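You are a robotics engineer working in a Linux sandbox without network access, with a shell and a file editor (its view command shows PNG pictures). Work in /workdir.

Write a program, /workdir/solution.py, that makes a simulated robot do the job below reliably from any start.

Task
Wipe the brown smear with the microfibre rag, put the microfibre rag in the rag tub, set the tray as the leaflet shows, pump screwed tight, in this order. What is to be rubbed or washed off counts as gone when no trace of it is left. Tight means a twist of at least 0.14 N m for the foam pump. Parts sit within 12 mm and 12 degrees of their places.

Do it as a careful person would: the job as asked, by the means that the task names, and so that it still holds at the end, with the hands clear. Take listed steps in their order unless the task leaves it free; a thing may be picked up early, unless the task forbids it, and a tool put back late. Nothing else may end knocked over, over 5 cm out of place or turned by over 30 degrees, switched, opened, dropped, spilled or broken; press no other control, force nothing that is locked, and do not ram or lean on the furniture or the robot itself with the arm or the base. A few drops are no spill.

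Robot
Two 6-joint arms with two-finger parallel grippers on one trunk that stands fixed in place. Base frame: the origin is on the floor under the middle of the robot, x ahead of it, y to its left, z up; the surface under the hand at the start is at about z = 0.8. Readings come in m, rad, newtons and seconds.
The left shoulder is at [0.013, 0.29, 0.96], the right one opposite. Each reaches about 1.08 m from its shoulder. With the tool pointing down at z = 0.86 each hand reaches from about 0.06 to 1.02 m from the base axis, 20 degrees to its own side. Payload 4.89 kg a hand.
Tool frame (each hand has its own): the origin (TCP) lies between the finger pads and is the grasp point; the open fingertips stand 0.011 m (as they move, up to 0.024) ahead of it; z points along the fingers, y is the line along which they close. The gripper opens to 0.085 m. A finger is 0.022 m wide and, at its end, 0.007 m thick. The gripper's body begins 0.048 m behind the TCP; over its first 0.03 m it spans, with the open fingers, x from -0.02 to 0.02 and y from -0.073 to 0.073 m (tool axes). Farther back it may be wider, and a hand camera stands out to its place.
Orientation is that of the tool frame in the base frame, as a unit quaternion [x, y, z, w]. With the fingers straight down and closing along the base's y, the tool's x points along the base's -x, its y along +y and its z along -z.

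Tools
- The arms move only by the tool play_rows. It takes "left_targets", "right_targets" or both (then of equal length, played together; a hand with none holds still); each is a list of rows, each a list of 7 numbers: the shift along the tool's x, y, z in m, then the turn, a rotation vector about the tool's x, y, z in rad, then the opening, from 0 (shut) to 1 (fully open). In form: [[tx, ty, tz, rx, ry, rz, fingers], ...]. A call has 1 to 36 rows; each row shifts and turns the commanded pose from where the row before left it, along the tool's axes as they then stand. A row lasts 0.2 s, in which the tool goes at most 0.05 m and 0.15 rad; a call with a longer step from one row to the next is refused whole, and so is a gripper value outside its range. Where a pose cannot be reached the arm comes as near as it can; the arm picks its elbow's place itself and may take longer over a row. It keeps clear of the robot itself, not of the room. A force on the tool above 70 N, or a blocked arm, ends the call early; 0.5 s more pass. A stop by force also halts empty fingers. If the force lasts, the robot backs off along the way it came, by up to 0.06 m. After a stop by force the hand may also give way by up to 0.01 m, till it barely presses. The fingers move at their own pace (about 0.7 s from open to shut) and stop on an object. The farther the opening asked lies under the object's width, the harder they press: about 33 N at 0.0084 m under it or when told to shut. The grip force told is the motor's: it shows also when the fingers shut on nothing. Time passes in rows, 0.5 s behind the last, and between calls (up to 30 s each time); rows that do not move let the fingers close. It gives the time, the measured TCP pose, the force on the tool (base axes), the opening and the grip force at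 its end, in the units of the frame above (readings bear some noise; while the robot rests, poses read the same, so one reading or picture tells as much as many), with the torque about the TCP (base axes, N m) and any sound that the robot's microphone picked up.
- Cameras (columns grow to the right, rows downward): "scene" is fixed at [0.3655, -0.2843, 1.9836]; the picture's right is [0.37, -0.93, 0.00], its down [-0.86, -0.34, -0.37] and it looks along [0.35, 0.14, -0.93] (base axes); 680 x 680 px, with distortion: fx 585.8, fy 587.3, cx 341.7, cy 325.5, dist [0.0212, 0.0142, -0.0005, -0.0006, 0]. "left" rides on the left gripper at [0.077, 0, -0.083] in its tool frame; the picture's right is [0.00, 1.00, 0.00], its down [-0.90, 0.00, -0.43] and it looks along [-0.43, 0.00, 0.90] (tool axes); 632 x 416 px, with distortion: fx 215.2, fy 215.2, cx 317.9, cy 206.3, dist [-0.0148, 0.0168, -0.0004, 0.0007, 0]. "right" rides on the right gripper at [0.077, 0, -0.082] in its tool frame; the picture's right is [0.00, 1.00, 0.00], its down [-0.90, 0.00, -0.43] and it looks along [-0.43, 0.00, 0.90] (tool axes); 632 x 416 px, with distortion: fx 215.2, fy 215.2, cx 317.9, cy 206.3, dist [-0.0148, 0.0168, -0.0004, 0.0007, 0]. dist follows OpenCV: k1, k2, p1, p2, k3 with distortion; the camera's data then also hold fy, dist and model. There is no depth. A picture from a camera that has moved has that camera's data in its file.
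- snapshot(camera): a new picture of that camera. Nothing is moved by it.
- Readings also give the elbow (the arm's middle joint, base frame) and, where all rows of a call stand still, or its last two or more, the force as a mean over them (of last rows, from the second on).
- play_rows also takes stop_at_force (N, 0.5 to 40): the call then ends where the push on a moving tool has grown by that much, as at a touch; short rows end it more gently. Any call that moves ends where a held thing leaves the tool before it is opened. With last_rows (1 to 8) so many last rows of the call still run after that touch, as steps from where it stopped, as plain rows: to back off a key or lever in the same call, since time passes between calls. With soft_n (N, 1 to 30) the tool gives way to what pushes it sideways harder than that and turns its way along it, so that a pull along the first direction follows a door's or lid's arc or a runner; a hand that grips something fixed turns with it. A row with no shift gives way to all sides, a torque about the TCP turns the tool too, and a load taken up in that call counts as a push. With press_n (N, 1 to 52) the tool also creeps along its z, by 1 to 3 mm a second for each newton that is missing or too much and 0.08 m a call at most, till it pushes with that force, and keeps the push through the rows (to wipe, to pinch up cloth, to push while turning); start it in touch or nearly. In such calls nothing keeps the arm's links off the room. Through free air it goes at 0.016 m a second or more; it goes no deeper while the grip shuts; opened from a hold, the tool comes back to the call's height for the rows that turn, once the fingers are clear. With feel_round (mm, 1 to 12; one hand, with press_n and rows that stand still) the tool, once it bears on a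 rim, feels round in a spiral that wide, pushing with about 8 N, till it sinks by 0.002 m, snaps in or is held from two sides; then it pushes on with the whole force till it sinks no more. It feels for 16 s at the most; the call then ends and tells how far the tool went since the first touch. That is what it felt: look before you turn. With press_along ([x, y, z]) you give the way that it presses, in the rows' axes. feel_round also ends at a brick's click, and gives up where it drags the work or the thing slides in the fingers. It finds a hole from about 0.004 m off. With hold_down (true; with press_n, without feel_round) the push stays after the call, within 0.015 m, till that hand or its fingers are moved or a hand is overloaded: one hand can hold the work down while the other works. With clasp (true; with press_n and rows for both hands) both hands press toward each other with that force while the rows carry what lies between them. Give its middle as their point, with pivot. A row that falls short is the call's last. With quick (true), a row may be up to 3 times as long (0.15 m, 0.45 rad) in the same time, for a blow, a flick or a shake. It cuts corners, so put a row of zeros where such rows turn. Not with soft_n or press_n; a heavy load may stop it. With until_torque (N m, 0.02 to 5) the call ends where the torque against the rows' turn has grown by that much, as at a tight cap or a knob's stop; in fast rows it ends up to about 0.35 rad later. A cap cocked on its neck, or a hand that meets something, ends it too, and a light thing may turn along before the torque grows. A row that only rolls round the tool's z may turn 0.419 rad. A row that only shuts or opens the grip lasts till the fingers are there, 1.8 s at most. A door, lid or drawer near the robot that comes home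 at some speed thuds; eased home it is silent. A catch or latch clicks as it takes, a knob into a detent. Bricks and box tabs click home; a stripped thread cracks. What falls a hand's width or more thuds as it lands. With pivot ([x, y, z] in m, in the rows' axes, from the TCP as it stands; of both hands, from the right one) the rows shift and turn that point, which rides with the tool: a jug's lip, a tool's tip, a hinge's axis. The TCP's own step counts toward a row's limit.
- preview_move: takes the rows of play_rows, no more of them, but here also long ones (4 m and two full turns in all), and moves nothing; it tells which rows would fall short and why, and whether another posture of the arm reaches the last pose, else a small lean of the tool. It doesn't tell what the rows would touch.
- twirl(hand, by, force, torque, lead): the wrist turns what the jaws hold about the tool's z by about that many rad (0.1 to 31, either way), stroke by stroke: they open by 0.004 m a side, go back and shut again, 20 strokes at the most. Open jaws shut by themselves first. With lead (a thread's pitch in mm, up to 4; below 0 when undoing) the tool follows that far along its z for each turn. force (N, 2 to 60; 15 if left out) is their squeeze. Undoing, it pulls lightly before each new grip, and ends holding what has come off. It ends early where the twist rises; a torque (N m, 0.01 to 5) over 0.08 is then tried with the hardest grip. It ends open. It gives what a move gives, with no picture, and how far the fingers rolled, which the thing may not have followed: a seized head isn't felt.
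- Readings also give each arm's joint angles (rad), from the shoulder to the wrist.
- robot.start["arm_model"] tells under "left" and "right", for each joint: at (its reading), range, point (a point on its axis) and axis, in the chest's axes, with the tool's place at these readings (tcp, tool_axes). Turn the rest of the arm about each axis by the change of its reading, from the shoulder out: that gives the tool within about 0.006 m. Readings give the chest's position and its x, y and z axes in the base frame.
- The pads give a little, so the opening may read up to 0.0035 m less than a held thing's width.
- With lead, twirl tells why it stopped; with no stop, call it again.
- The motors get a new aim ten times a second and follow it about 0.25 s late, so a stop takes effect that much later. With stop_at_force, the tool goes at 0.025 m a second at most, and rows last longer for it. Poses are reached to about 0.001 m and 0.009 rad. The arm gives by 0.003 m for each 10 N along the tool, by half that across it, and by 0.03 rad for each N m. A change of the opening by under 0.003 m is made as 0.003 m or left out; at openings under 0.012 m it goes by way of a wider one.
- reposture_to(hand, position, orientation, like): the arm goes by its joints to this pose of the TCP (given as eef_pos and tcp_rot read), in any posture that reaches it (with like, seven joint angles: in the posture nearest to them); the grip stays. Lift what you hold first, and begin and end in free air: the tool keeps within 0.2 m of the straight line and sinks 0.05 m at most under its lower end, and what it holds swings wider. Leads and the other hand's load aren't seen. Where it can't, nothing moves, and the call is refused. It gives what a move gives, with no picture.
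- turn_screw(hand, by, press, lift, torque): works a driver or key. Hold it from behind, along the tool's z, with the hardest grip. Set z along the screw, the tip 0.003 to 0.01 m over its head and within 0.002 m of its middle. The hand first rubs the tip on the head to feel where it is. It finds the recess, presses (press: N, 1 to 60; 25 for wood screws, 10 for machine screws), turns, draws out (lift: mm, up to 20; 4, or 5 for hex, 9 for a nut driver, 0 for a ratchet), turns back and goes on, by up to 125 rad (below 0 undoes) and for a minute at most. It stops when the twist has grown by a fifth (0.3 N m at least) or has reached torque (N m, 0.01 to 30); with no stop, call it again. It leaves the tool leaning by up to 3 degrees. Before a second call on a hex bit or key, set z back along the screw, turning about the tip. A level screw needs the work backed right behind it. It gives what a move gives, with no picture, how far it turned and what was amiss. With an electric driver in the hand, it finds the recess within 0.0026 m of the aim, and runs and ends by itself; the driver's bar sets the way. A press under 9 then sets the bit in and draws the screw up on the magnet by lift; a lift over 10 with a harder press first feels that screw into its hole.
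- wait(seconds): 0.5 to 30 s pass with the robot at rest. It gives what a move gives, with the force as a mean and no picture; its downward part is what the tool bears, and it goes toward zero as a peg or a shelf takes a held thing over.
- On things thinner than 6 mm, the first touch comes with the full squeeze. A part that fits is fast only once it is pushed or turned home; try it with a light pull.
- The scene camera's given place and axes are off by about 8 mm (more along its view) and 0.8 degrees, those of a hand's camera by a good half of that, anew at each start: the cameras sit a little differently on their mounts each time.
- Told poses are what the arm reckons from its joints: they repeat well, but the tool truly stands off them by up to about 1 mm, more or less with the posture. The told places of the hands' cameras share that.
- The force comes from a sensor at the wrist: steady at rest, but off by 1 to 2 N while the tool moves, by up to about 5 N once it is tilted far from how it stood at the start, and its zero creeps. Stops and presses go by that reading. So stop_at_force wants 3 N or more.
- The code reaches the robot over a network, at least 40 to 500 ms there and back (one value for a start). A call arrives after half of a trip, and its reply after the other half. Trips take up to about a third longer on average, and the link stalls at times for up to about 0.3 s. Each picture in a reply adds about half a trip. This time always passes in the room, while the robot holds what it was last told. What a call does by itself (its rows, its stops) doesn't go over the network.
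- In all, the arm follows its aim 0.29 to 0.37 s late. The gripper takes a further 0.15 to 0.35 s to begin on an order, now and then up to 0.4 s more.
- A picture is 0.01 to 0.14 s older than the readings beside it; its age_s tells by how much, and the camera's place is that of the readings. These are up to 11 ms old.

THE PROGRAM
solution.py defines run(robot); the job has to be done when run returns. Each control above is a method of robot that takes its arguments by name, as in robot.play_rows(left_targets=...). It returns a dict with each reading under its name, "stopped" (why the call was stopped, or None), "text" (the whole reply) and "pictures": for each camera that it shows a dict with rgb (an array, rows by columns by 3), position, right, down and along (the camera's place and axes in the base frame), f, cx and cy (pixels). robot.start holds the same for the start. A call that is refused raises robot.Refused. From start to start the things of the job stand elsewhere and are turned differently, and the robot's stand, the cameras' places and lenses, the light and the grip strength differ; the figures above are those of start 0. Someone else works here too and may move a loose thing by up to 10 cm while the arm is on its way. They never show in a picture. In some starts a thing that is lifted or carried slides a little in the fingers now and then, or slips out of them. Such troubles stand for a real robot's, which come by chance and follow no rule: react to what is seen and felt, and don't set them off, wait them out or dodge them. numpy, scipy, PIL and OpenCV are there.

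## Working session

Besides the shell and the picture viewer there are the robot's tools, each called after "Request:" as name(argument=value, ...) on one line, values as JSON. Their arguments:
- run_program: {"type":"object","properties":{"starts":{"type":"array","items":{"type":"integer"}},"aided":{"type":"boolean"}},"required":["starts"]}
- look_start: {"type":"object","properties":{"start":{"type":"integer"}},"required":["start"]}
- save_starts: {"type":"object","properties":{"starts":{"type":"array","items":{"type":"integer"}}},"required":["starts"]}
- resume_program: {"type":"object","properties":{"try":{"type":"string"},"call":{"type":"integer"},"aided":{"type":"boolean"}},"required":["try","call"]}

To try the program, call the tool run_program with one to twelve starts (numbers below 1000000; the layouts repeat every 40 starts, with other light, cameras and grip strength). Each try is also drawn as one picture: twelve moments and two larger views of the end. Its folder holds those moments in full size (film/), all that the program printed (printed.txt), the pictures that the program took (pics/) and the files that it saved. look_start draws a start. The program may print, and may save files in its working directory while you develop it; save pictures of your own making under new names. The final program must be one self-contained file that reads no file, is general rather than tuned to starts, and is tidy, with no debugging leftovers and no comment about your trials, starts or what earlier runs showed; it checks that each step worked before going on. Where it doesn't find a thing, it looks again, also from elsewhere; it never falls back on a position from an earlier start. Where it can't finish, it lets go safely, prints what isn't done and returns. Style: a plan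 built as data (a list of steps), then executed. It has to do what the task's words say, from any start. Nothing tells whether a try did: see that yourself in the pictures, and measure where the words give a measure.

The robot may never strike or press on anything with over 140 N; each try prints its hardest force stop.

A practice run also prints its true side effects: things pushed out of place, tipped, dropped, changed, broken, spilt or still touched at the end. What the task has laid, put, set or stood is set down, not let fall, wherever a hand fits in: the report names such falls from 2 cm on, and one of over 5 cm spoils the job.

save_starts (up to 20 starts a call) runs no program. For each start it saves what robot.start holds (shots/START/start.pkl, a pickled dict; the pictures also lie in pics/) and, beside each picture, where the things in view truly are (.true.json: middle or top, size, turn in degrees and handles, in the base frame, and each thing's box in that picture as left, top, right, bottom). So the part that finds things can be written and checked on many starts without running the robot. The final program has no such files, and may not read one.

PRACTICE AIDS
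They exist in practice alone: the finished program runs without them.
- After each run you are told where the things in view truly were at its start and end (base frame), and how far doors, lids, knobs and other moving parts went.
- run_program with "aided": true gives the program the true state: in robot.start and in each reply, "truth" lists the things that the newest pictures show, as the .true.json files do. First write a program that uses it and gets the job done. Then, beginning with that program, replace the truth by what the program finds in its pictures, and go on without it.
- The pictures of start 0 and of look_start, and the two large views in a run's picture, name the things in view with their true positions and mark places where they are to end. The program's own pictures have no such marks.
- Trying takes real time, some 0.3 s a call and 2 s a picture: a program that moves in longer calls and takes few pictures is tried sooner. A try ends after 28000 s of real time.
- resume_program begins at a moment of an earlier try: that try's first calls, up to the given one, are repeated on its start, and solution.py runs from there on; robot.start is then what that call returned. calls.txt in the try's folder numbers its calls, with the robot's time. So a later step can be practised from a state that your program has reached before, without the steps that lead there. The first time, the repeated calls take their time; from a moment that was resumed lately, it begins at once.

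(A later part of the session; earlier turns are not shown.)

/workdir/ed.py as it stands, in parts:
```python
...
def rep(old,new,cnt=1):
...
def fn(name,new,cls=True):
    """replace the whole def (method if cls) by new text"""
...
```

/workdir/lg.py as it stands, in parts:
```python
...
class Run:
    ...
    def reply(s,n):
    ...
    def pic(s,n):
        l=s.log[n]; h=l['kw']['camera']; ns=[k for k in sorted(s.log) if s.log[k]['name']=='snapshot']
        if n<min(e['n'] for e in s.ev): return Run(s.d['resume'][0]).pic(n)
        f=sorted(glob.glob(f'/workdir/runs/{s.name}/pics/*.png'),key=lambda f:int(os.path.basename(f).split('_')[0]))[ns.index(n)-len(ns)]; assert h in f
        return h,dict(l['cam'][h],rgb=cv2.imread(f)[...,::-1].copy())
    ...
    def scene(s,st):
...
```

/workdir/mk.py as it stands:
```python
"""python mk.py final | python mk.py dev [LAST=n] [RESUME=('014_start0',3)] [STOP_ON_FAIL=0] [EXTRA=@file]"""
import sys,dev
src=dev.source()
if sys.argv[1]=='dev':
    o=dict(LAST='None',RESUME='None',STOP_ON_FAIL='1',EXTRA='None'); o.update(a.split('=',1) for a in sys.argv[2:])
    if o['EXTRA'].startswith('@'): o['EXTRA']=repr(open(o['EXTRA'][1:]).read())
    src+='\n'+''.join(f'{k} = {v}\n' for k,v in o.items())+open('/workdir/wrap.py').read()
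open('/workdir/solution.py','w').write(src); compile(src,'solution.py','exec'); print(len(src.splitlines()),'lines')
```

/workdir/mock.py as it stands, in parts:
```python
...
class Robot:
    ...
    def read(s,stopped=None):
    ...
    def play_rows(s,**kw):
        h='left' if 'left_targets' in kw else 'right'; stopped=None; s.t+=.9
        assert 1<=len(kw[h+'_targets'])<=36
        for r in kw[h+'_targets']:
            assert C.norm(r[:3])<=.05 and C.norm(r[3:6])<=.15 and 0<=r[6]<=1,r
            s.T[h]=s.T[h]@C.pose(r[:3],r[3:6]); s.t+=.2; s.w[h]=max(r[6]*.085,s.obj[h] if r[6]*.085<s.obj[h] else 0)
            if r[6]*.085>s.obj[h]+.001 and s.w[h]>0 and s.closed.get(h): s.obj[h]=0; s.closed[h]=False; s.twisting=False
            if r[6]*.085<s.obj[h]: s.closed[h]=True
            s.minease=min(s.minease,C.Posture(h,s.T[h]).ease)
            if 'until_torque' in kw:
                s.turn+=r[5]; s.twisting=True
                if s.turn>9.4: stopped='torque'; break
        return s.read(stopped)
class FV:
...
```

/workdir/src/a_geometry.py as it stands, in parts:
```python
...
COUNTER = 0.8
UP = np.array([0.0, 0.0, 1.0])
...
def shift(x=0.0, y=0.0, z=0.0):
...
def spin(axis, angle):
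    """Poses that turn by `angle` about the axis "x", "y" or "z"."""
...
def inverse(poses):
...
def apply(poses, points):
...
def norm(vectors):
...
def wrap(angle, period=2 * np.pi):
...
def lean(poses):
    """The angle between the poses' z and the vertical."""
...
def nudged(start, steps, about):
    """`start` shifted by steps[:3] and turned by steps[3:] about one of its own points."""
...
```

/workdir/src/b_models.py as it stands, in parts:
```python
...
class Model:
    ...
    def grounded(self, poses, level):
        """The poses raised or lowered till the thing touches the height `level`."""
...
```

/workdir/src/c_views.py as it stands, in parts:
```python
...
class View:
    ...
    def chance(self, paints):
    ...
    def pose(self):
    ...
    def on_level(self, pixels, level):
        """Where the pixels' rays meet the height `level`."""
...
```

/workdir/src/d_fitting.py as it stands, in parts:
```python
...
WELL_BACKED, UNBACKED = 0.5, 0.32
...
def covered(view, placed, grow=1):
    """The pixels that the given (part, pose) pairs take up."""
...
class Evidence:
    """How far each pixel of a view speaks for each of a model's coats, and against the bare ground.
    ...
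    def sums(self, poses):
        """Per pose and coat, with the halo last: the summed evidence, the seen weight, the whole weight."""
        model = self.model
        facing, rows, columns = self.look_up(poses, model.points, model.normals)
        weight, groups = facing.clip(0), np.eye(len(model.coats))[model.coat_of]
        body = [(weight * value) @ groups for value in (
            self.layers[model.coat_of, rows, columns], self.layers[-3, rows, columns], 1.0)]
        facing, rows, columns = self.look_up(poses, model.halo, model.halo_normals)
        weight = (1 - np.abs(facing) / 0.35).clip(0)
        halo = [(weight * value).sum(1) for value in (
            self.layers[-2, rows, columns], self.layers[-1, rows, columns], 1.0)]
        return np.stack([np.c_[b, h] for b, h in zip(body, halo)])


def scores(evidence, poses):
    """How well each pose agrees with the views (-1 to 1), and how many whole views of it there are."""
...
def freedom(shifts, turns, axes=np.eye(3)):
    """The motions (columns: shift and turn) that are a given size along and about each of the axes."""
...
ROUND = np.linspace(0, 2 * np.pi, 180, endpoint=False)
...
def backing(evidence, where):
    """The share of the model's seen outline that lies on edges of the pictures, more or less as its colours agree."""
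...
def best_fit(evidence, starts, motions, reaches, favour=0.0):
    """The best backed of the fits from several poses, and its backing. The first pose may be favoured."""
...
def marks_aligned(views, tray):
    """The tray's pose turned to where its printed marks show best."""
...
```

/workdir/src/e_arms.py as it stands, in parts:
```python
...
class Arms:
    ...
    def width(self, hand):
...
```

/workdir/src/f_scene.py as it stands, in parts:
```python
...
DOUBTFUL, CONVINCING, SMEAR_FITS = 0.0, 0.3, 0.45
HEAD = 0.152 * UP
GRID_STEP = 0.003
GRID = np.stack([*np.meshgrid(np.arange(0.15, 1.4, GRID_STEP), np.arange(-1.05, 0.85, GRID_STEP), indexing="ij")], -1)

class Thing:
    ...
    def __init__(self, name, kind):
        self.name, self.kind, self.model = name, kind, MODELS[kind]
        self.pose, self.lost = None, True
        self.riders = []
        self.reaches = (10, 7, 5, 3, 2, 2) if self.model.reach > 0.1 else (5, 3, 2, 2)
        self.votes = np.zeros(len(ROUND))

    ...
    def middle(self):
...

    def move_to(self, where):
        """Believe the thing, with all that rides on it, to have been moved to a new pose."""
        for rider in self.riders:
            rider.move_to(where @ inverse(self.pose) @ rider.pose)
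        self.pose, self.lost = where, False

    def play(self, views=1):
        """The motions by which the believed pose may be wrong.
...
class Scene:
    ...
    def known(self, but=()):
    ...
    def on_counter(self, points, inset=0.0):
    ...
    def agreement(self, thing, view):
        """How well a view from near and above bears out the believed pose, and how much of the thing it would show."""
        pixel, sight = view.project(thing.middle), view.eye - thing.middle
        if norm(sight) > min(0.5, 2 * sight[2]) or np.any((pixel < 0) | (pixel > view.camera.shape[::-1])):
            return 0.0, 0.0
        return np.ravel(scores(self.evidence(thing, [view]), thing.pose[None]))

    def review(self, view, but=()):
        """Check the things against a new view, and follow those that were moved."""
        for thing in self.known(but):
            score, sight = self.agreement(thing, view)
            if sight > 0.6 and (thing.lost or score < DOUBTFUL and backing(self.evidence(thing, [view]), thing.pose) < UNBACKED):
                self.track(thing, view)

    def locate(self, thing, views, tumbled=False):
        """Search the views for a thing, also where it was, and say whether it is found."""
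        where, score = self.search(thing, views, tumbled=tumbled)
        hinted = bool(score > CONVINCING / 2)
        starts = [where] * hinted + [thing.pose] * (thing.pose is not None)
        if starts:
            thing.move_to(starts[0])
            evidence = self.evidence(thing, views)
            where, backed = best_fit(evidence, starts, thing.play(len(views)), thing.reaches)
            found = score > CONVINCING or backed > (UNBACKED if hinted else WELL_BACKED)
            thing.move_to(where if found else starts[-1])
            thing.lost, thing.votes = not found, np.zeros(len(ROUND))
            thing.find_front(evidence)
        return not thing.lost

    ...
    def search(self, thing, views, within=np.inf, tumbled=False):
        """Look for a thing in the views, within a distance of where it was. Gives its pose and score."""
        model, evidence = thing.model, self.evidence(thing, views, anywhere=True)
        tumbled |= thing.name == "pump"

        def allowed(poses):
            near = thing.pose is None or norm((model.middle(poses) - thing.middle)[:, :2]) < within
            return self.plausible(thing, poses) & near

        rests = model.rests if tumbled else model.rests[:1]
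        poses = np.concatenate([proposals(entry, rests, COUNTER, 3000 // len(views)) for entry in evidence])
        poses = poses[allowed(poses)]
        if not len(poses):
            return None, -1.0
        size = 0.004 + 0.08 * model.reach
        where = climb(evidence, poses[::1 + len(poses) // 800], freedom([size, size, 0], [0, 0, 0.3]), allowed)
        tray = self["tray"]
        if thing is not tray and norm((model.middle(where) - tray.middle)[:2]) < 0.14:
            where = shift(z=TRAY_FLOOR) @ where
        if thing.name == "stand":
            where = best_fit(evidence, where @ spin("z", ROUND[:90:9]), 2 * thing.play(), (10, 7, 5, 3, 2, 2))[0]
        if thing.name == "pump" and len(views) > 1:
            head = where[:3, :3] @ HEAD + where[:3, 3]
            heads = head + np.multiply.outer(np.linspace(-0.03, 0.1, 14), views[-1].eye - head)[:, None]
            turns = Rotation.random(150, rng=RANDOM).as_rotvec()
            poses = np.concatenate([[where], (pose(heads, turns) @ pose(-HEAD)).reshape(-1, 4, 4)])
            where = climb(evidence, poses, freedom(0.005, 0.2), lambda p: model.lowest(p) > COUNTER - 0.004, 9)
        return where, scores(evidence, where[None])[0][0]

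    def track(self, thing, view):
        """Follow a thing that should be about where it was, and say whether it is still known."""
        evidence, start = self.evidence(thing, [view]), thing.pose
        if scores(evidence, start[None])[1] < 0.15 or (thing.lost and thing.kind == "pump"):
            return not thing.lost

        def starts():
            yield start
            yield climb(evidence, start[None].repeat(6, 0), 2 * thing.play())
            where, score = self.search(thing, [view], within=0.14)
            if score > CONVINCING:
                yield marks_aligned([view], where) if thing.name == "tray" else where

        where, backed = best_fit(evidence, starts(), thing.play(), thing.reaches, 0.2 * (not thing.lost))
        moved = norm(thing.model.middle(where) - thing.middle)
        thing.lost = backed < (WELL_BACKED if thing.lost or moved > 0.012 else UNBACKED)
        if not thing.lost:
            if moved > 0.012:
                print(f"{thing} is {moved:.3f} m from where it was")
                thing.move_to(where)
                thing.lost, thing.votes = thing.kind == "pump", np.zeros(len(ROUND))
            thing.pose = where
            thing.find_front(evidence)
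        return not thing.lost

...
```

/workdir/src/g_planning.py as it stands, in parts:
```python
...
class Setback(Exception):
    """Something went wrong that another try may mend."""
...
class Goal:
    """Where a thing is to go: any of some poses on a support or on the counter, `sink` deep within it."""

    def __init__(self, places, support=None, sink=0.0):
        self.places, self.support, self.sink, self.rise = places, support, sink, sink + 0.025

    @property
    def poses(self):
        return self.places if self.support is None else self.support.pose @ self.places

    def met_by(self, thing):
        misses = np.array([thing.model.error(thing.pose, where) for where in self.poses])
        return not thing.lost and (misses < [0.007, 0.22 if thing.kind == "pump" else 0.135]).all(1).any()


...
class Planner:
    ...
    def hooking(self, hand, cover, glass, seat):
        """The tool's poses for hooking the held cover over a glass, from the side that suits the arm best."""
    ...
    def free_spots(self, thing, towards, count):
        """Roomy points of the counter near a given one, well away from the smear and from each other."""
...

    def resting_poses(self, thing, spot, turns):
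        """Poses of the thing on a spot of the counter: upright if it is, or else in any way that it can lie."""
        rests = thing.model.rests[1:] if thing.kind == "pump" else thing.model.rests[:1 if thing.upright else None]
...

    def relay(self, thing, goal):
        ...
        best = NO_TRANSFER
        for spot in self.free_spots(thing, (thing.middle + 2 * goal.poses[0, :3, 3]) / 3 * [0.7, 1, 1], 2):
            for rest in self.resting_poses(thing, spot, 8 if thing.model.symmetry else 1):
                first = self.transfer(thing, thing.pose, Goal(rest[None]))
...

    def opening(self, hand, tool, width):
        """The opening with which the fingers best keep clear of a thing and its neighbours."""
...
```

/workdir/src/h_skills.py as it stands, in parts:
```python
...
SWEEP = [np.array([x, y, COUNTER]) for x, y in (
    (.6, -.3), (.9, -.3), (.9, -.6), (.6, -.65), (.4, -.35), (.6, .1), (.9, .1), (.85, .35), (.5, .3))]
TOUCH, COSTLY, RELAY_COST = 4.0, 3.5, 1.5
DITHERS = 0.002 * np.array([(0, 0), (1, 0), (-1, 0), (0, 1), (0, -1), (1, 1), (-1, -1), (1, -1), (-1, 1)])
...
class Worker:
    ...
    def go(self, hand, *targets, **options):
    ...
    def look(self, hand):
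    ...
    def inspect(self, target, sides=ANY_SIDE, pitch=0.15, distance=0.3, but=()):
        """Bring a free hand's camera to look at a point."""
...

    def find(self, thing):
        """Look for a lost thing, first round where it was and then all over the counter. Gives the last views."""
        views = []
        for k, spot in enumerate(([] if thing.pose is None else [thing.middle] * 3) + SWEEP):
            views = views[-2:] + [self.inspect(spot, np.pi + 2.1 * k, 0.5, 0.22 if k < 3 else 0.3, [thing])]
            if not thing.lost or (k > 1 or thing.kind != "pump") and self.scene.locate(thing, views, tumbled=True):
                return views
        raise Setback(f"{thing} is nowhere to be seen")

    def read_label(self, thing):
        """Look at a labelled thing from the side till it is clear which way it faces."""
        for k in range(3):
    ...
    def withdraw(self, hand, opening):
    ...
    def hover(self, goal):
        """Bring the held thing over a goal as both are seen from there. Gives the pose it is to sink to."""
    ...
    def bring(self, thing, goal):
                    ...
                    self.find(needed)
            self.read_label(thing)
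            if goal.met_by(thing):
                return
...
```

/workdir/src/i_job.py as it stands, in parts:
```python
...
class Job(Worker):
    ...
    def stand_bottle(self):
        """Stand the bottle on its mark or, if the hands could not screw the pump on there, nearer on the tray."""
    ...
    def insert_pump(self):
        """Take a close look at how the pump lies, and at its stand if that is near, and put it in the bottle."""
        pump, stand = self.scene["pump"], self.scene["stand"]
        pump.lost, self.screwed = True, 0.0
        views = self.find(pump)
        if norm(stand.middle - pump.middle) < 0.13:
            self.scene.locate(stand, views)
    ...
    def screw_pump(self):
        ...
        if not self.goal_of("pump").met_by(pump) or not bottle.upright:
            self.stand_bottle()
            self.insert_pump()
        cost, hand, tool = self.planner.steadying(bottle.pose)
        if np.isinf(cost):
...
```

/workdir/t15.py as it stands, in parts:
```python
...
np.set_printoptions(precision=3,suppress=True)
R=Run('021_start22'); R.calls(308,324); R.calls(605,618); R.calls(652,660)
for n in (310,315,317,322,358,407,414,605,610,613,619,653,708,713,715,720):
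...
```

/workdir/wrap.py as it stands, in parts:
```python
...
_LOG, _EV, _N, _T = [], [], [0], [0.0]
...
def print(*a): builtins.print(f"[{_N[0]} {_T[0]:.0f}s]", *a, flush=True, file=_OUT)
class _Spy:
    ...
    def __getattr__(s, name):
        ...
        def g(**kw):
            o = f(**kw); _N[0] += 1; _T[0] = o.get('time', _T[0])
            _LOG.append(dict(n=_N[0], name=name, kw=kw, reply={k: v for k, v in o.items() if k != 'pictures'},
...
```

View /workdir/v/a.png

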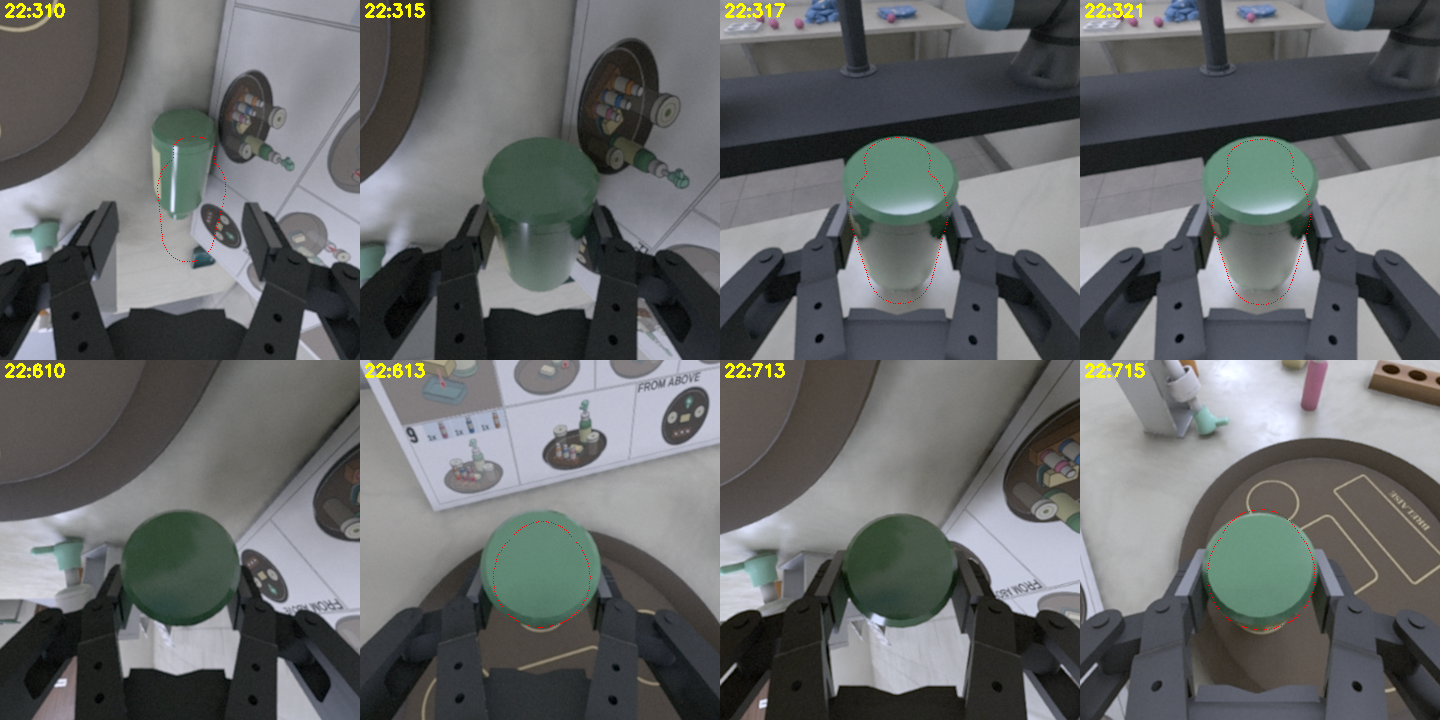

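```bash
cd /workdir && python - <<'EOF'
from ed import *
fn('find','''
    def find(self, thing):
        """Look for a thing from three sides where it was, or else all over the counter. Gives the last views."""
        for spot in [None] * (thing.pose is not None) + SWEEP:
            thing.lost = True
            if spot is None or self.scene.locate(thing, [self.inspect(spot, pitch=0.3)], tumbled=True):
                views = [self.inspect(thing.middle, side, 0.5, 0.22, [thing]) for side in np.radians([180, 300, 60])]
                if self.scene.locate(thing, views, tumbled=True):
                    return views
        raise Setback(f"{thing} is nowhere to be seen")
''')
rep('''            where = best_fit(evidence, where @ spin("z", ROUND[:90:9]), 2 * thing.play(), (10, 7, 5, 3, 2, 2))[0]
        if thing.name == "pump" and len(views) > 1:
''','''            where = best_fit(evidence, where @ spin("z", ROUND[:90:9]), SLIDING, WIDE_REACHES)[0]
        elif thing is tray:
            where = marks_aligned(views, where)
        elif thing.name != "pump" and lean(where) > 0.35:
            turned = nudged(where, [0, 0, 0, 0, 0, np.pi], model.centre)
            starts = [start @ shift(z=along) for along in (0, -0.012, 0.012, -0.024, 0.024) for start in (where, turned)]
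            where = best_fit(self.evidence(thing, views, where), starts, SLIDING, WIDE_REACHES)[0]
        elif thing.name == "pump" and len(views) > 1:
''')
rep('''                yield marks_aligned([view], where) if thing.name == "tray" else where
''','''                yield where
''')
rep('''HEAD = 0.152 * UP
''','''HEAD = 0.152 * UP
SLIDING, WIDE_REACHES = freedom([0.008, 0.008, 0], [0, 0, 0.18]), (10, 7, 5, 3, 2, 2)
''')
rep("self.reaches = (10, 7, 5, 3, 2, 2) if","self.reaches = WIDE_REACHES if")
fn('evidence','''
    def evidence(self, thing, views, where=None):
        """The views' evidence of a thing, less what other things would hide of it in a pose, or else anywhere."""
        def hides(part, place, eye):
            return where is None or (norm((place @ part.middle)[:3, 3] - eye) < norm(thing.model.middle(where) - eye)
                                     and apply(place, part.corners)[:, 2].max() > thing.model.middle(where)[2])

        parts = [(part, rival.pose) for rival in self.known([thing, self["tray"]]) if not rival.lost
                 for part in rival.model.solids]
        found = []
        for view in views:
            masked = covered(view, [entry for entry in parts if hides(*entry, view.eye)])
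            if thing.kind in ("pump", "bottle"):
                masked &= view.chance([thing.model.key]) < 0.5
            if where is None:
                masked |= ~self.on_counter(view.on_level(view.camera.pixels, COUNTER))
            found.append(Evidence(view, thing.model, masked, 0.3 * (where is None)))
        return found
''')
rep("self.evidence(thing, views, anywhere=True)","self.evidence(thing, views)")
rep("scores(self.evidence(thing, [view]), thing.pose[None])","scores(self.evidence(thing, [view], thing.pose), thing.pose[None])")
rep('''            if sight > 0.6 and (thing.lost or score < DOUBTFUL and backing(self.evidence(thing, [view]), thing.pose) < UNBACKED):
''','''            if sight > 0.6 and (thing.lost or score < DOUBTFUL
                                and backing(self.evidence(thing, [view], thing.pose), thing.pose) < UNBACKED):
''')
rep('''            evidence = self.evidence(thing, views)
            where, backed''','''            evidence = self.evidence(thing, views, thing.pose)
            where, backed''')
rep("evidence, start = self.evidence(thing, [view]), thing.pose","evidence, start = self.evidence(thing, [view], thing.pose), thing.pose")

fn('put','''
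    def lower(self, goal, where):
        """Lower the held thing till it bears, trying round its place if it catches. Says whether it is down."""
        hand, thing, tool = self.hand, self.held, where @ inverse(self.grip)
        hooked = thing.kind == "cover" and goal.support
        if hooked:
            first, *rest = self.planner.hooking(hand, thing, goal.support, where)
            self.go(hand, first, pace=0.012)
            self.go(hand, *rest, pace=0.002, stop_at_force=2 * TOUCH)
            self.go(hand, shift(z=0.004) @ tool, pace=0.002, stop_at_force=TOUCH)
        else:
            self.go(hand, shift(z=goal.rise - 0.005) @ tool, shift(z=goal.sink + 0.008) @ tool, pace=0.012)
        dithers = DITHERS if goal.sink and not hooked else DITHERS[:1]
        for k, dither in enumerate(dithers):
            height = thing.pose[2, 3] - where[2, 3] + 0.005
            if k:
                self.go(hand, shift(z=0.005) @ self.arms.tool(hand), shift(*dither, height) @ tool, pace=0.005)
            self.go(hand, shift(*dither, -0.014) @ tool, pace=0.002 + max(height - 0.025, 0) / 40, stop_at_force=TOUCH)
            if thing.pose[2, 3] - where[2, 3] < (0.03 if not goal.support else 0.009 if thing.kind == "pump" else 0.006):
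                return True
            print(f"{thing} has caught {thing.pose[2, 3] - where[2, 3]:.3f} m above its place")
        self.go(hand, shift(z=goal.rise) @ tool, pace=0.015)
        return False

    def put(self, goal):
        """Set the held thing down at a goal, let go and see how it stands."""
        hand, thing = self.hand, self.held
        for _ in range(3):
            where = self.hover(goal)
            if self.lower(goal, where):
                break
        else:
            raise Setback(f"{thing} will not go down into its place")
        thing.move_to(where)
        self.held = None
        if goal.support:
            goal.support.riders.append(thing)
        self.withdraw(hand, self.planner.opening(hand, self.arms.tool(hand), self.arms.width(hand)))
        self.scene.track(thing, self.look(hand))
''')
rep('''            self.read_label(thing)
            if goal.met_by''','''            if goal.support and not goal.support.upright:
                raise Setback(f"{goal.support} has fallen over")
            self.read_label(thing)
            if goal.met_by''')
fn('resting_poses','''
    def resting_poses(self, model, rests, spot, turns):
        """Poses of a thing on a spot of the counter, in each of some ways to rest, turned all round."""
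        poses = (spin("z", np.linspace(0, 2 * np.pi, turns, endpoint=False))[:, None] @ rests).reshape(-1, 4, 4)
        return model.grounded(pose(np.r_[spot, 0] - model.middle(poses)) @ poses, COUNTER)
''')
rep("self.resting_poses(thing, spot, 8 if thing.model.symmetry else 1)","self.resting_poses(thing.model, thing.rests, spot, 8 if thing.model.symmetry else 1)")
fn('aside','''
    def aside(self, thing, count):
        """A goal on the free counter near a thing. One that is held may also rest as it was found."""
        rests, turns = ([*thing.rests, self.origin], 24) if self.held else (thing.rests, 8)
        return Goal(np.concatenate([self.planner.resting_poses(thing.model, np.array(rests), spot, turns)
                                    for spot in self.planner.free_spots(thing, thing.middle, count)]))
''')
rep('''    def move_to(self, where):''','''    @property
    def rests(self):
        """The ways in which it may be set down: upright if it is, or else in any way that it can lie."""
        return self.model.rests[1:] if self.kind == "pump" else self.model.rests[:1 if self.upright else None]

    def move_to(self, where):''')
rep('''        pump.lost, self.screwed = True, 0.0
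        views = self.find(pump)
''','''        self.stand_bottle()
        self.screwed, views = 0.0, self.find(pump)
''')
rep('''            self.stand_bottle()
            self.insert_pump()
''','''            self.insert_pump()
''')
EOF
grep -n "evidence(" src/*.py | cut -c1-170
cat > t16.py <<'EOF'
from lg import *
np.set_printoptions(precision=3,suppress=True)
R=Run('021_start22')
ev=[e for e in R.ev if e['what']=='locate' and e['thing']=='bottle' and e['n']>30]
ns=[n for n in R.log if R.log[n]['name']=='snapshot']
for e in ev[:8]:
    n=e['n']; i=ns.index(n); t=[t for t in R.reply(n)['truth'] if 'bottle' in t['name']]
    for k in (1,2,3):
        sc=R.scene(e['state']); b=sc['bottle']; vs=[R.view(m) for m in ns[i-k+1:i+1]]
        ok=sc.locate(b,vs,tumbled=True); print(n,k,ok,t and t[0]['centre'],b.middle,b.pose[:3,2],'old',e['after'][:3,2])
EOF
OMP_NUM_THREADS=1 python t16.py
```

```text
src/f_scene.py:160:        return np.ravel(scores(self.evidence(thing, [view], thing.pose), thing.pose[None]))
src/f_scene.py:167:                                and backing(self.evidence(thing, [view], thing.pose), thing.pose) < UNBACKED):
src/f_scene.py:177:            evidence = self.evidence(thing, views, thing.pose)
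src/f_scene.py:185:    def evidence(self, thing, views, where=None):
src/f_scene.py:212:        model, evidence = thing.model, self.evidence(thing, views)
src/f_scene.py:236:            where = best_fit(self.evidence(thing, views, where), starts, SLIDING, WIDE_REACHES)[0]
src/f_scene.py:247:        evidence, start = self.evidence(thing, [view], thing.pose), thing.pose
186 1 True [0.91, -0.164, 0.827] [ 0.91  -0.164  0.827] [ 0.119 -0.993  0.   ] old [-0.29   0.957  0.   ]
186 2 True [0.91, -0.164, 0.827] [ 0.91  -0.165  0.827] [ 0.15  -0.989  0.   ] old [-0.29   0.957  0.   ]
186 3 True [0.91, -0.164, 0.827] [ 0.91  -0.163  0.827] [ 0.11  -0.994  0.   ] old [-0.29   0.957  0.   ]
```

```bash
cd /workdir && python - <<'EOF'
t=open('/workdir/wrap.py').read()
t=t.replace("            o = f(**kw); _N[0] += 1;","            if _N[0] > 620: raise RuntimeError('too many calls')\n            o = f(**kw); _N[0] += 1;")
open('/workdir/wrap.py','w').write(t)
t=open('/workdir/mock.py').read()
t=t.replace("        return s.read(stopped)","        return s.read(stopped)",1)
open('/workdir/mock.py','w').write(t)
EOF
OMP_NUM_THREADS=1 python mock.py '[22,39,25]' | cut -c1-400 && python mk.py dev STOP_ON_FAIL=1
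```

```text
22 603s cpu 24 ease 0.6 bottle@0.08; pump:r c5.3 t36; pump w0.0314 c5.3 t36 out[-0.09  0.08]
39 641s cpu 18 ease -0.1 bottle@0.08; pump:r c7.8 t33 aside; pump w0.0366 c7.8 t33 out[0. 0.]
25 629s cpu 19 ease -0.1 bottle:r c1.5 t30 aside; bottle@0.53; bottle@0.08
2229 lines
```

Request:
run_program(starts=[22,12,21,32,39,6,27,1], aided=true)

```text
start 22: the program ran to its end; ended at 370 s after 158 calls; force stops 0; side effects: wt pump is still touched; picture: runs/022_start22/film.png
truly, at the start (base frame, m): microfibre rag middle [0.699, -0.033, 0.807], its own corners [[0.59, -0.006, 0.805], [0.588, -0.019, 0.808], [0.78, 0.035, 0.807], [0.784, 0.037, 0.805]], 53% lying open; brown smear middle [0.678, 0.235, 0.8], turned -90.0 degrees; tub top [0.655, 0.451, 0.804], turned -78.0 degrees; guest tray middle [0.703, -0.032, 0.812], turned -84.0 degrees; foam wash bottle middle [0.838, -0.454, 0.862], turned -27.0 degrees; miniature block middle [0.437, -0.219, 0.812], turned -49.0 degrees; body lotion miniature middle [0.747, -0.405, 0.841], turned -20.0 degrees; mouth rinse miniature middle [0.777, -0.543, 0.841], turned 10.0 degrees; face gel miniature middle [0.603, -0.256, 0.841], turned -36.0 degrees; tooth glass middle [0.832, 0.27, 0.843], turned -125.0 degrees; glass cover middle [0.653, 0.212, 0.808], turned -17.0 degrees; tooth glass middle [0.652, 0.299, 0.843], turned -62.0 degrees; glass cover middle [0.914, 0.267, 0.808], turned 180.0 degrees; china dish middle [1.01, -0.427, 0.808], turned 96.0 degrees; guest soap middle [0.561, -0.371, 0.811], turned -143.0 degrees; foam pump middle [0.81, -0.318, 0.835], turned 46.0 degrees
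truly, at the end (base frame, m): microfibre rag middle [0.657, 0.442, 0.818], its own corners [[0.688, 0.399, 0.805], [0.694, 0.407, 0.805], [0.644, 0.382, 0.805], [0.65, 0.389, 0.805]], 28% lying open; tub top [0.655, 0.451, 0.804], turned -78.0 degrees; guest tray middle [0.704, -0.033, 0.812], turned -84.0 degrees; foam wash bottle middle [0.788, -0.025, 0.866], turned -91.0 degrees; miniature block middle [0.437, -0.219, 0.812], turned -49.0 degrees; body lotion miniature middle [0.747, -0.405, 0.841], turned -20.0 degrees; mouth rinse miniature middle [0.777, -0.543, 0.841], turned 10.0 degrees; face gel miniature middle [0.603, -0.256, 0.841], turned -36.0 degrees; tooth glass middle [0.832, 0.27, 0.843], turned -125.0 degrees; glass cover middle [0.51, 0.151, 0.808], turned -44.0 degrees; tooth glass middle [0.511, 0.27, 0.843], turned -87.0 degrees; glass cover middle [0.914, 0.267, 0.808], turned 180.0 degrees; china dish middle [1.01, -0.427, 0.808], turned 96.0 degrees; guest soap middle [0.561, -0.371, 0.811], turned -143.0 degrees; foam pump middle [0.794, -0.06, 1.035], turned 3.0 degrees; tray leaflet middle [1.03, -0.114, 0.933], turned -83.0 degrees

start 12: the program ran to its end; ended at 893 s after 424 calls; force stops 0; side effects: none; picture: runs/022_start12/film.png
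truly, at the start (base frame, m): microfibre rag middle [0.632, -0.044, 0.807], its own corners [[0.528, -0.004, 0.805], [0.524, -0.016, 0.808], [0.721, 0.012, 0.807], [0.726, 0.014, 0.805]], 53% lying open; brown smear middle [0.578, 0.235, 0.8], turned -90.0 degrees; tub top [0.61, 0.461, 0.804], turned -119.0 degrees; guest tray middle [0.636, -0.044, 0.812], turned -91.0 degrees; foam wash bottle middle [0.65, -0.387, 0.862], turned -172.0 degrees; miniature block middle [0.453, -0.318, 0.812], turned 78.0 degrees; body lotion miniature middle [0.957, -0.354, 0.841], turned -127.0 degrees; mouth rinse miniature middle [0.862, -0.436, 0.841], turned -89.0 degrees; face gel miniature middle [0.388, -0.451, 0.841], turned 54.0 degrees; tooth glass middle [0.701, 0.214, 0.843], turned -3.0 degrees; glass cover middle [0.583, 0.203, 0.808], turned -132.0 degrees; tooth glass middle [0.896, 0.255, 0.843], turned 163.0 degrees; glass cover middle [0.81, 0.307, 0.808], turned -69.0 degrees; china dish middle [0.648, -0.526, 0.808], turned -118.0 degrees; guest soap middle [0.614, -0.264, 0.811], turned -148.0 degrees; foam pump middle [0.792, -0.252, 0.893], turned 27.0 degrees
truly, at the end (base frame, m): microfibre rag middle [0.611, 0.455, 0.816], its own corners [[0.601, 0.422, 0.805], [0.613, 0.412, 0.805], [0.545, 0.448, 0.807], [0.554, 0.441, 0.805]], 31% lying open; tub top [0.61, 0.461, 0.804], turned -119.0 degrees; guest tray middle [0.636, -0.044, 0.812], turned -91.0 degrees; foam wash bottle middle [0.717, -0.043, 0.866], turned -92.0 degrees; miniature block middle [0.557, -0.045, 0.816], turned 89.0 degrees; body lotion miniature middle [0.558, -0.005, 0.85], turned -97.0 degrees; mouth rinse miniature middle [0.557, -0.045, 0.85], turned -91.0 degrees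; face gel miniature middle [0.556, -0.085, 0.85], turned -92.0 degrees; tooth glass middle [0.656, 0.043, 0.847], turned -29.0 degrees; glass cover middle [0.655, 0.043, 0.884], turned -155.0 degrees; tooth glass middle [0.652, -0.135, 0.847], turned 127.0 degrees; glass cover middle [0.652, -0.134, 0.884], turned -96.0 degrees; china dish middle [0.636, -0.045, 0.812], turned -91.0 degrees; guest soap middle [0.637, -0.045, 0.819], turned -91.0 degrees; foam pump middle [0.709, -0.043, 0.904], turned -93.0 degrees

start 21: the program ran to its end; ended at 407 s after 150 calls; force stops 0; side effects: none; picture: runs/022_start21/film.png
truly, at the start (base frame, m): microfibre rag middle [0.659, -0.11, 0.807], its own corners [[0.553, -0.074, 0.805], [0.55, -0.087, 0.808], [0.745, -0.051, 0.807], [0.75, -0.049, 0.805]], 53% lying open; brown smear middle [0.578, 0.185, 0.8], turned -90.0 degrees; tub top [0.552, 0.368, 0.804], turned -124.0 degrees; guest tray middle [0.663, -0.11, 0.812], turned -89.0 degrees; foam wash bottle middle [0.789, -0.526, 0.862], turned -12.0 degrees; miniature block middle [0.59, -0.418, 0.812], turned -62.0 degrees; body lotion miniature middle [0.674, -0.305, 0.841], turned -48.0 degrees; mouth rinse miniature middle [0.682, -0.396, 0.841], turned -161.0 degrees; face gel miniature middle [0.562, -0.318, 0.841], turned 178.0 degrees; tooth glass middle [0.729, 0.117, 0.843], turned -40.0 degrees; glass cover middle [0.852, 0.166, 0.808], turned -73.0 degrees; tooth glass middle [0.765, 0.259, 0.843], turned 57.0 degrees; glass cover middle [0.539, 0.141, 0.808], turned -137.0 degrees; china dish middle [0.568, -0.58, 0.808], turned 161.0 degrees; guest soap middle [0.371, -0.436, 0.811], turned -176.0 degrees; foam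 pump middle [0.807, -0.329, 0.819], turned 135.0 degrees
truly, at the end (base frame, m): microfibre rag middle [0.553, 0.359, 0.813], its own corners [[0.545, 0.303, 0.807], [0.564, 0.291, 0.805], [0.469, 0.354, 0.808], [0.47, 0.353, 0.805]], 38% lying open; tub top [0.557, 0.375, 0.804], turned -124.0 degrees; guest tray middle [0.663, -0.11, 0.812], turned -89.0 degrees; foam wash bottle middle [0.749, -0.109, 0.866], turned -92.0 degrees; miniature block middle [0.59, -0.418, 0.812], turned -62.0 degrees; body lotion miniature middle [0.674, -0.305, 0.841], turned -48.0 degrees; mouth rinse miniature middle [0.682, -0.396, 0.841], turned -161.0 degrees; face gel miniature middle [0.562, -0.318, 0.841], turned 178.0 degrees; tooth glass middle [0.729, 0.117, 0.843], turned -40.0 degrees; glass cover middle [0.852, 0.166, 0.808], turned -73.0 degrees; tooth glass middle [0.765, 0.259, 0.843], turned 57.0 degrees; china dish middle [0.568, -0.58, 0.808], turned 161.0 degrees; guest soap middle [0.371, -0.436, 0.811], turned -176.0 degrees; foam pump middle [0.805, -0.329, 0.818], turned 156.0 degrees; pump stand middle [0.773, -0.335, 0.851], turned -90.0 degrees; tray leaflet middle [0.952, -0.119, 0.933], turned -90.0 degrees

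start 32: the program ran to its end; ended at 1402 s after 621 calls; force stops 0; side effects: wt stand tipped; wt stand was pushed out of place; picture: runs/022_start32/film.png
truly, at the start (base frame, m): microfibre rag middle [0.779, -0.037, 0.807], its own corners [[0.672, -0.003, 0.805], [0.669, -0.016, 0.808], [0.864, 0.024, 0.807], [0.868, 0.026, 0.805]], 53% lying open; brown smear middle [0.728, 0.235, 0.8], turned -90.0 degrees; tub top [0.761, 0.469, 0.804], turned -57.0 degrees; guest tray middle [0.783, -0.037, 0.812], turned -88.0 degrees; foam wash bottle middle [0.791, -0.355, 0.862], turned 15.0 degrees; miniature block middle [0.855, -0.431, 0.812], turned -3.0 degrees; body lotion miniature middle [0.661, -0.259, 0.841], turned -4.0 degrees; mouth rinse miniature middle [1.007, -0.462, 0.841], turned 20.0 degrees; face gel miniature middle [0.602, -0.296, 0.841], turned -45.0 degrees; tooth glass middle [0.71, 0.212, 0.843], turned 71.0 degrees; glass cover middle [0.83, 0.237, 0.808], turned 100.0 degrees; tooth glass middle [0.923, 0.301, 0.843], turned -90.0 degrees; glass cover middle [1.013, 0.295, 0.808], turned -167.0 degrees; china dish middle [0.675, -0.523, 0.808], turned -115.0 degrees; guest soap middle [0.997, -0.351, 0.811], turned -3.0 degrees; foam pump middle [0.869, -0.328, 0.817], turned 37.0 degrees
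truly, at the end (base frame, m): microfibre rag middle [0.763, 0.472, 0.819], its own corners [[0.707, 0.495, 0.805], [0.712, 0.476, 0.805], [0.805, 0.531, 0.809], [0.809, 0.537, 0.805]], 26% lying open; tub top [0.761, 0.469, 0.804], turned -57.0 degrees; guest tray middle [0.782, -0.033, 0.812], turned -89.0 degrees; foam wash bottle middle [0.866, -0.031, 0.866], turned -88.0 degrees; miniature block middle [0.702, -0.036, 0.816], turned 91.0 degrees; body lotion miniature middle [0.701, 0.004, 0.85], turned -89.0 degrees; mouth rinse miniature middle [0.702, -0.036, 0.85], turned -87.0 degrees; face gel miniature middle [0.702, -0.077, 0.85], turned -91.0 degrees; tooth glass middle [0.799, 0.056, 0.847], turned 35.0 degrees; glass cover middle [0.852, -0.125, 0.884], turned 9.0 degrees; tooth glass middle [0.852, -0.126, 0.847], turned -156.0 degrees; glass cover middle [0.799, 0.055, 0.884], turned 162.0 degrees; china dish middle [0.781, -0.034, 0.812], turned -88.0 degrees; guest soap middle [0.782, -0.035, 0.819], turned 92.0 degrees; foam pump middle [0.859, -0.032, 0.904], turned -82.0 degrees; pump stand middle [0.773, -0.116, 0.831], turned -113.0 degrees
CRASH RuntimeError: too many calls

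start 39: the program ran to its end; ended at 366 s after 162 calls; force stops 0; side effects: none; picture: runs/022_start39/film.png
truly, at the start (base frame, m): microfibre rag middle [0.721, -0.097, 0.807], its own corners [[0.616, -0.056, 0.805], [0.613, -0.068, 0.808], [0.81, -0.04, 0.807], [0.814, -0.039, 0.805]], 53% lying open; brown smear middle [0.678, 0.185, 0.8], turned -90.0 degrees; tub top [0.877, 0.381, 0.804], turned -86.0 degrees; guest tray middle [0.725, -0.097, 0.812], turned -91.0 degrees; foam wash bottle middle [0.824, -0.463, 0.862], turned 101.0 degrees; miniature block middle [0.695, -0.324, 0.812], turned -143.0 degrees; body lotion miniature middle [0.805, -0.632, 0.841], turned 148.0 degrees; mouth rinse miniature middle [0.989, -0.405, 0.841], turned -24.0 degrees; face gel miniature middle [0.501, -0.337, 0.841], turned -30.0 degrees; tooth glass middle [0.887, 0.232, 0.843], turned 173.0 degrees; glass cover middle [0.622, 0.142, 0.808], turned -108.0 degrees; tooth glass middle [0.82, 0.109, 0.843], turned 174.0 degrees; glass cover middle [0.77, 0.226, 0.808], turned -104.0 degrees; china dish middle [0.71, -0.443, 0.808], turned -97.0 degrees; guest soap middle [0.989, -0.537, 0.811], turned -163.0 degrees; foam pump middle [0.724, -0.349, 0.826], turned 125.0 degrees
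truly, at the end (base frame, m): microfibre rag middle [0.874, 0.389, 0.817], its own corners [[0.834, 0.411, 0.805], [0.82, 0.4, 0.805], [0.871, 0.447, 0.805], [0.871, 0.435, 0.805]], 33% lying open; tub top [0.877, 0.381, 0.804], turned -86.0 degrees; guest tray middle [0.725, -0.097, 0.812], turned -91.0 degrees; foam wash bottle middle [0.81, -0.098, 0.866], turned -89.0 degrees; miniature block middle [0.694, -0.324, 0.812], turned -143.0 degrees; body lotion miniature middle [0.805, -0.632, 0.841], turned 148.0 degrees; mouth rinse miniature middle [0.989, -0.405, 0.841], turned -24.0 degrees; face gel miniature middle [0.501, -0.337, 0.841], turned -30.0 degrees; tooth glass middle [0.887, 0.232, 0.843], turned 173.0 degrees; glass cover middle [0.51, 0.054, 0.808], turned -122.0 degrees; tooth glass middle [0.82, 0.109, 0.843], turned 174.0 degrees; glass cover middle [0.653, 0.389, 0.808], turned -79.0 degrees; china dish middle [0.727, -0.499, 0.808], turned -90.0 degrees; guest soap middle [0.989, -0.537, 0.811], turned -163.0 degrees; foam pump middle [0.722, -0.346, 0.826], turned 124.0 degrees; pump stand middle [0.873, -0.335, 0.851], turned -90.0 degrees

start 6: the program ran to its end; ended at 824 s after 355 calls; force stops 0; side effects: none; picture: runs/022_start6/film.png
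truly, at the start (base frame, m): microfibre rag middle [0.806, -0.016, 0.807], its own corners [[0.696, 0.009, 0.805], [0.695, -0.003, 0.808], [0.886, 0.052, 0.807], [0.89, 0.055, 0.805]], 54% lying open; brown smear middle [0.728, 0.285, 0.8], turned -90.0 degrees; tub top [0.826, 0.439, 0.804], turned -95.0 degrees; guest tray middle [0.81, -0.016, 0.812], turned -83.0 degrees; foam wash bottle middle [0.556, -0.281, 0.862], turned -28.0 degrees; miniature block middle [0.712, -0.501, 0.812], turned -170.0 degrees; body lotion miniature middle [1.084, -0.3, 0.841], turned -23.0 degrees; mouth rinse miniature middle [0.69, -0.236, 0.841], turned -77.0 degrees; face gel miniature middle [0.825, -0.239, 0.841], turned -70.0 degrees; tooth glass middle [0.934, 0.262, 0.843], turned -96.0 degrees; glass cover middle [0.856, 0.214, 0.808], turned -97.0 degrees; tooth glass middle [1.016, 0.389, 0.843], turned 23.0 degrees; glass cover middle [0.754, 0.25, 0.808], turned 56.0 degrees; china dish middle [0.834, -0.524, 0.808], turned 100.0 degrees; guest soap middle [0.972, -0.396, 0.811], turned -163.0 degrees; foam pump middle [0.748, -0.34, 0.811], turned -43.0 degrees
truly, at the end (base frame, m): microfibre rag middle [0.833, 0.431, 0.812], its own corners [[0.849, 0.392, 0.806], [0.89, 0.37, 0.811], [0.769, 0.385, 0.808], [0.762, 0.385, 0.805]], 39% lying open; tub top [0.825, 0.443, 0.804], turned -95.0 degrees; guest tray middle [0.81, -0.016, 0.812], turned -83.0 degrees; foam wash bottle middle [0.894, -0.006, 0.866], turned -84.0 degrees; miniature block middle [0.732, -0.024, 0.816], turned -83.0 degrees; body lotion miniature middle [0.726, 0.016, 0.85], turned -78.0 degrees; mouth rinse miniature middle [0.732, -0.025, 0.85], turned -80.0 degrees; face gel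 miniature middle [0.737, -0.064, 0.85], turned -83.0 degrees; tooth glass middle [0.838, -0.101, 0.847], turned -132.0 degrees; glass cover middle [0.838, -0.102, 0.884], turned -145.0 degrees; tooth glass middle [0.816, 0.075, 0.847], turned 1.0 degrees; glass cover middle [0.815, 0.075, 0.884], turned 21.0 degrees; china dish middle [0.809, -0.016, 0.812], turned 97.0 degrees; guest soap middle [0.81, -0.016, 0.819], turned -83.0 degrees; foam pump middle [0.887, -0.008, 0.904], turned -80.0 degrees

start 27: the program ran to its end; ended at 781 s after 352 calls; force stops 0; side effects: none; picture: runs/022_start27/film.png
truly, at the start (base frame, m): microfibre rag middle [0.531, -0.206, 0.807], its own corners [[0.425, -0.171, 0.805], [0.422, -0.183, 0.808], [0.617, -0.146, 0.807], [0.622, -0.144, 0.805]], 53% lying open; brown smear middle [0.578, 0.085, 0.8], turned -90.0 degrees; tub top [0.716, 0.306, 0.804], turned -73.0 degrees; guest tray middle [0.535, -0.206, 0.812], turned -89.0 degrees; foam wash bottle middle [0.412, -0.551, 0.862], turned -42.0 degrees; miniature block middle [0.4, -0.437, 0.812], turned -20.0 degrees; body lotion miniature middle [0.58, -0.461, 0.841], turned -46.0 degrees; mouth rinse miniature middle [0.707, -0.532, 0.841], turned 53.0 degrees; face gel miniature middle [0.608, -0.512, 0.841], turned -90.0 degrees; tooth glass middle [0.752, -0.008, 0.843], turned 55.0 degrees; glass cover middle [0.624, 0.015, 0.808], turned -59.0 degrees; tooth glass middle [0.83, 0.102, 0.843], turned 39.0 degrees; glass cover middle [0.533, 0.102, 0.808], turned -86.0 degrees; china dish middle [0.659, -0.611, 0.808], turned -149.0 degrees; guest soap middle [0.854, -0.612, 0.811], turned 133.0 degrees; foam pump middle [0.797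, -0.387, 0.826], turned 0.0 degrees
truly, at the end (base frame, m): microfibre rag middle [0.715, 0.313, 0.817], its own corners [[0.648, 0.317, 0.805], [0.622, 0.301, 0.805], [0.716, 0.377, 0.805], [0.709, 0.366, 0.805]], 34% lying open; tub top [0.716, 0.307, 0.804], turned -73.0 degrees; guest tray middle [0.535, -0.206, 0.812], turned -89.0 degrees; foam wash bottle middle [0.62, -0.203, 0.866], turned -91.0 degrees; miniature block middle [0.456, -0.208, 0.816], turned 91.0 degrees; body lotion miniature middle [0.455, -0.168, 0.85], turned -85.0 degrees; mouth rinse miniature middle [0.457, -0.207, 0.85], turned -92.0 degrees; face gel miniature middle [0.457, -0.248, 0.85], turned -89.0 degrees; tooth glass middle [0.556, -0.294, 0.847], turned 41.0 degrees; glass cover middle [0.556, -0.294, 0.884], turned -105.0 degrees; tooth glass middle [0.552, -0.117, 0.847], turned 17.0 degrees; glass cover middle [0.551, -0.117, 0.884], turned -98.0 degrees; china dish middle [0.536, -0.206, 0.812], turned 92.0 degrees; guest soap middle [0.536, -0.206, 0.819], turned 91.0 degrees; foam pump middle [0.612, -0.203, 0.904], turned -89.0 degrees

start 1: the program ran to its end; ended at 691 s after 342 calls; force stops 0; side effects: none; picture: runs/022_start1/film.png
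truly, at the start (base frame, m): microfibre rag middle [0.664, -0.097, 0.807], its own corners [[0.558, -0.059, 0.805], [0.555, -0.071, 0.808], [0.752, -0.039, 0.807], [0.756, -0.037, 0.805]], 53% lying open; brown smear middle [0.578, 0.185, 0.8], turned -90.0 degrees; tub top [0.729, 0.362, 0.804], turned -89.0 degrees; guest tray middle [0.668, -0.097, 0.812], turned -90.0 degrees; foam wash bottle middle [0.785, -0.438, 0.862], turned 43.0 degrees; miniature block middle [0.589, -0.347, 0.812], turned 84.0 degrees; body lotion miniature middle [0.593, -0.47, 0.841], turned -34.0 degrees; mouth rinse miniature middle [0.615, -0.558, 0.841], turned -105.0 degrees; face gel miniature middle [0.459, -0.364, 0.841], turned 70.0 degrees; tooth glass middle [0.738, 0.109, 0.843], turned -78.0 degrees; glass cover middle [0.586, 0.151, 0.808], turned -25.0 degrees; tooth glass middle [0.687, 0.196, 0.843], turned 169.0 degrees; glass cover middle [0.916, 0.2, 0.808], turned -31.0 degrees; china dish middle [0.638, -0.655, 0.808], turned -125.0 degrees; guest soap middle [0.789, -0.586, 0.811], turned -134.0 degrees; foam pump middle [0.918, -0.502, 0.811], turned 82.0 degrees
truly, at the end (base frame, m): microfibre rag middle [0.733, 0.364, 0.816], its own corners [[0.668, 0.422, 0.805], [0.653, 0.408, 0.805], [0.809, 0.405, 0.808], [0.804, 0.406, 0.805]], 33% lying open; tub top [0.729, 0.364, 0.804], turned -90.0 degrees; guest tray middle [0.668, -0.097, 0.812], turned -90.0 degrees; foam wash bottle middle [0.752, -0.098, 0.866], turned -94.0 degrees; miniature block middle [0.59, -0.097, 0.816], turned 90.0 degrees; body lotion miniature middle [0.589, -0.056, 0.85], turned -85.0 degrees; mouth rinse miniature middle [0.59, -0.097, 0.85], turned -89.0 degrees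; face gel miniature middle [0.59, -0.137, 0.85], turned -91.0 degrees; tooth glass middle [0.687, -0.185, 0.847], turned -99.0 degrees; glass cover middle [0.687, -0.186, 0.884], turned -39.0 degrees; tooth glass middle [0.688, -0.007, 0.847], turned 164.0 degrees; glass cover middle [0.688, -0.008, 0.884], turned -52.0 degrees; china dish middle [0.668, -0.097, 0.812], turned -90.0 degrees; guest soap middle [0.669, -0.097, 0.819], turned -91.0 degrees; foam pump middle [0.745, -0.098, 0.904], turned -90.0 degrees
```

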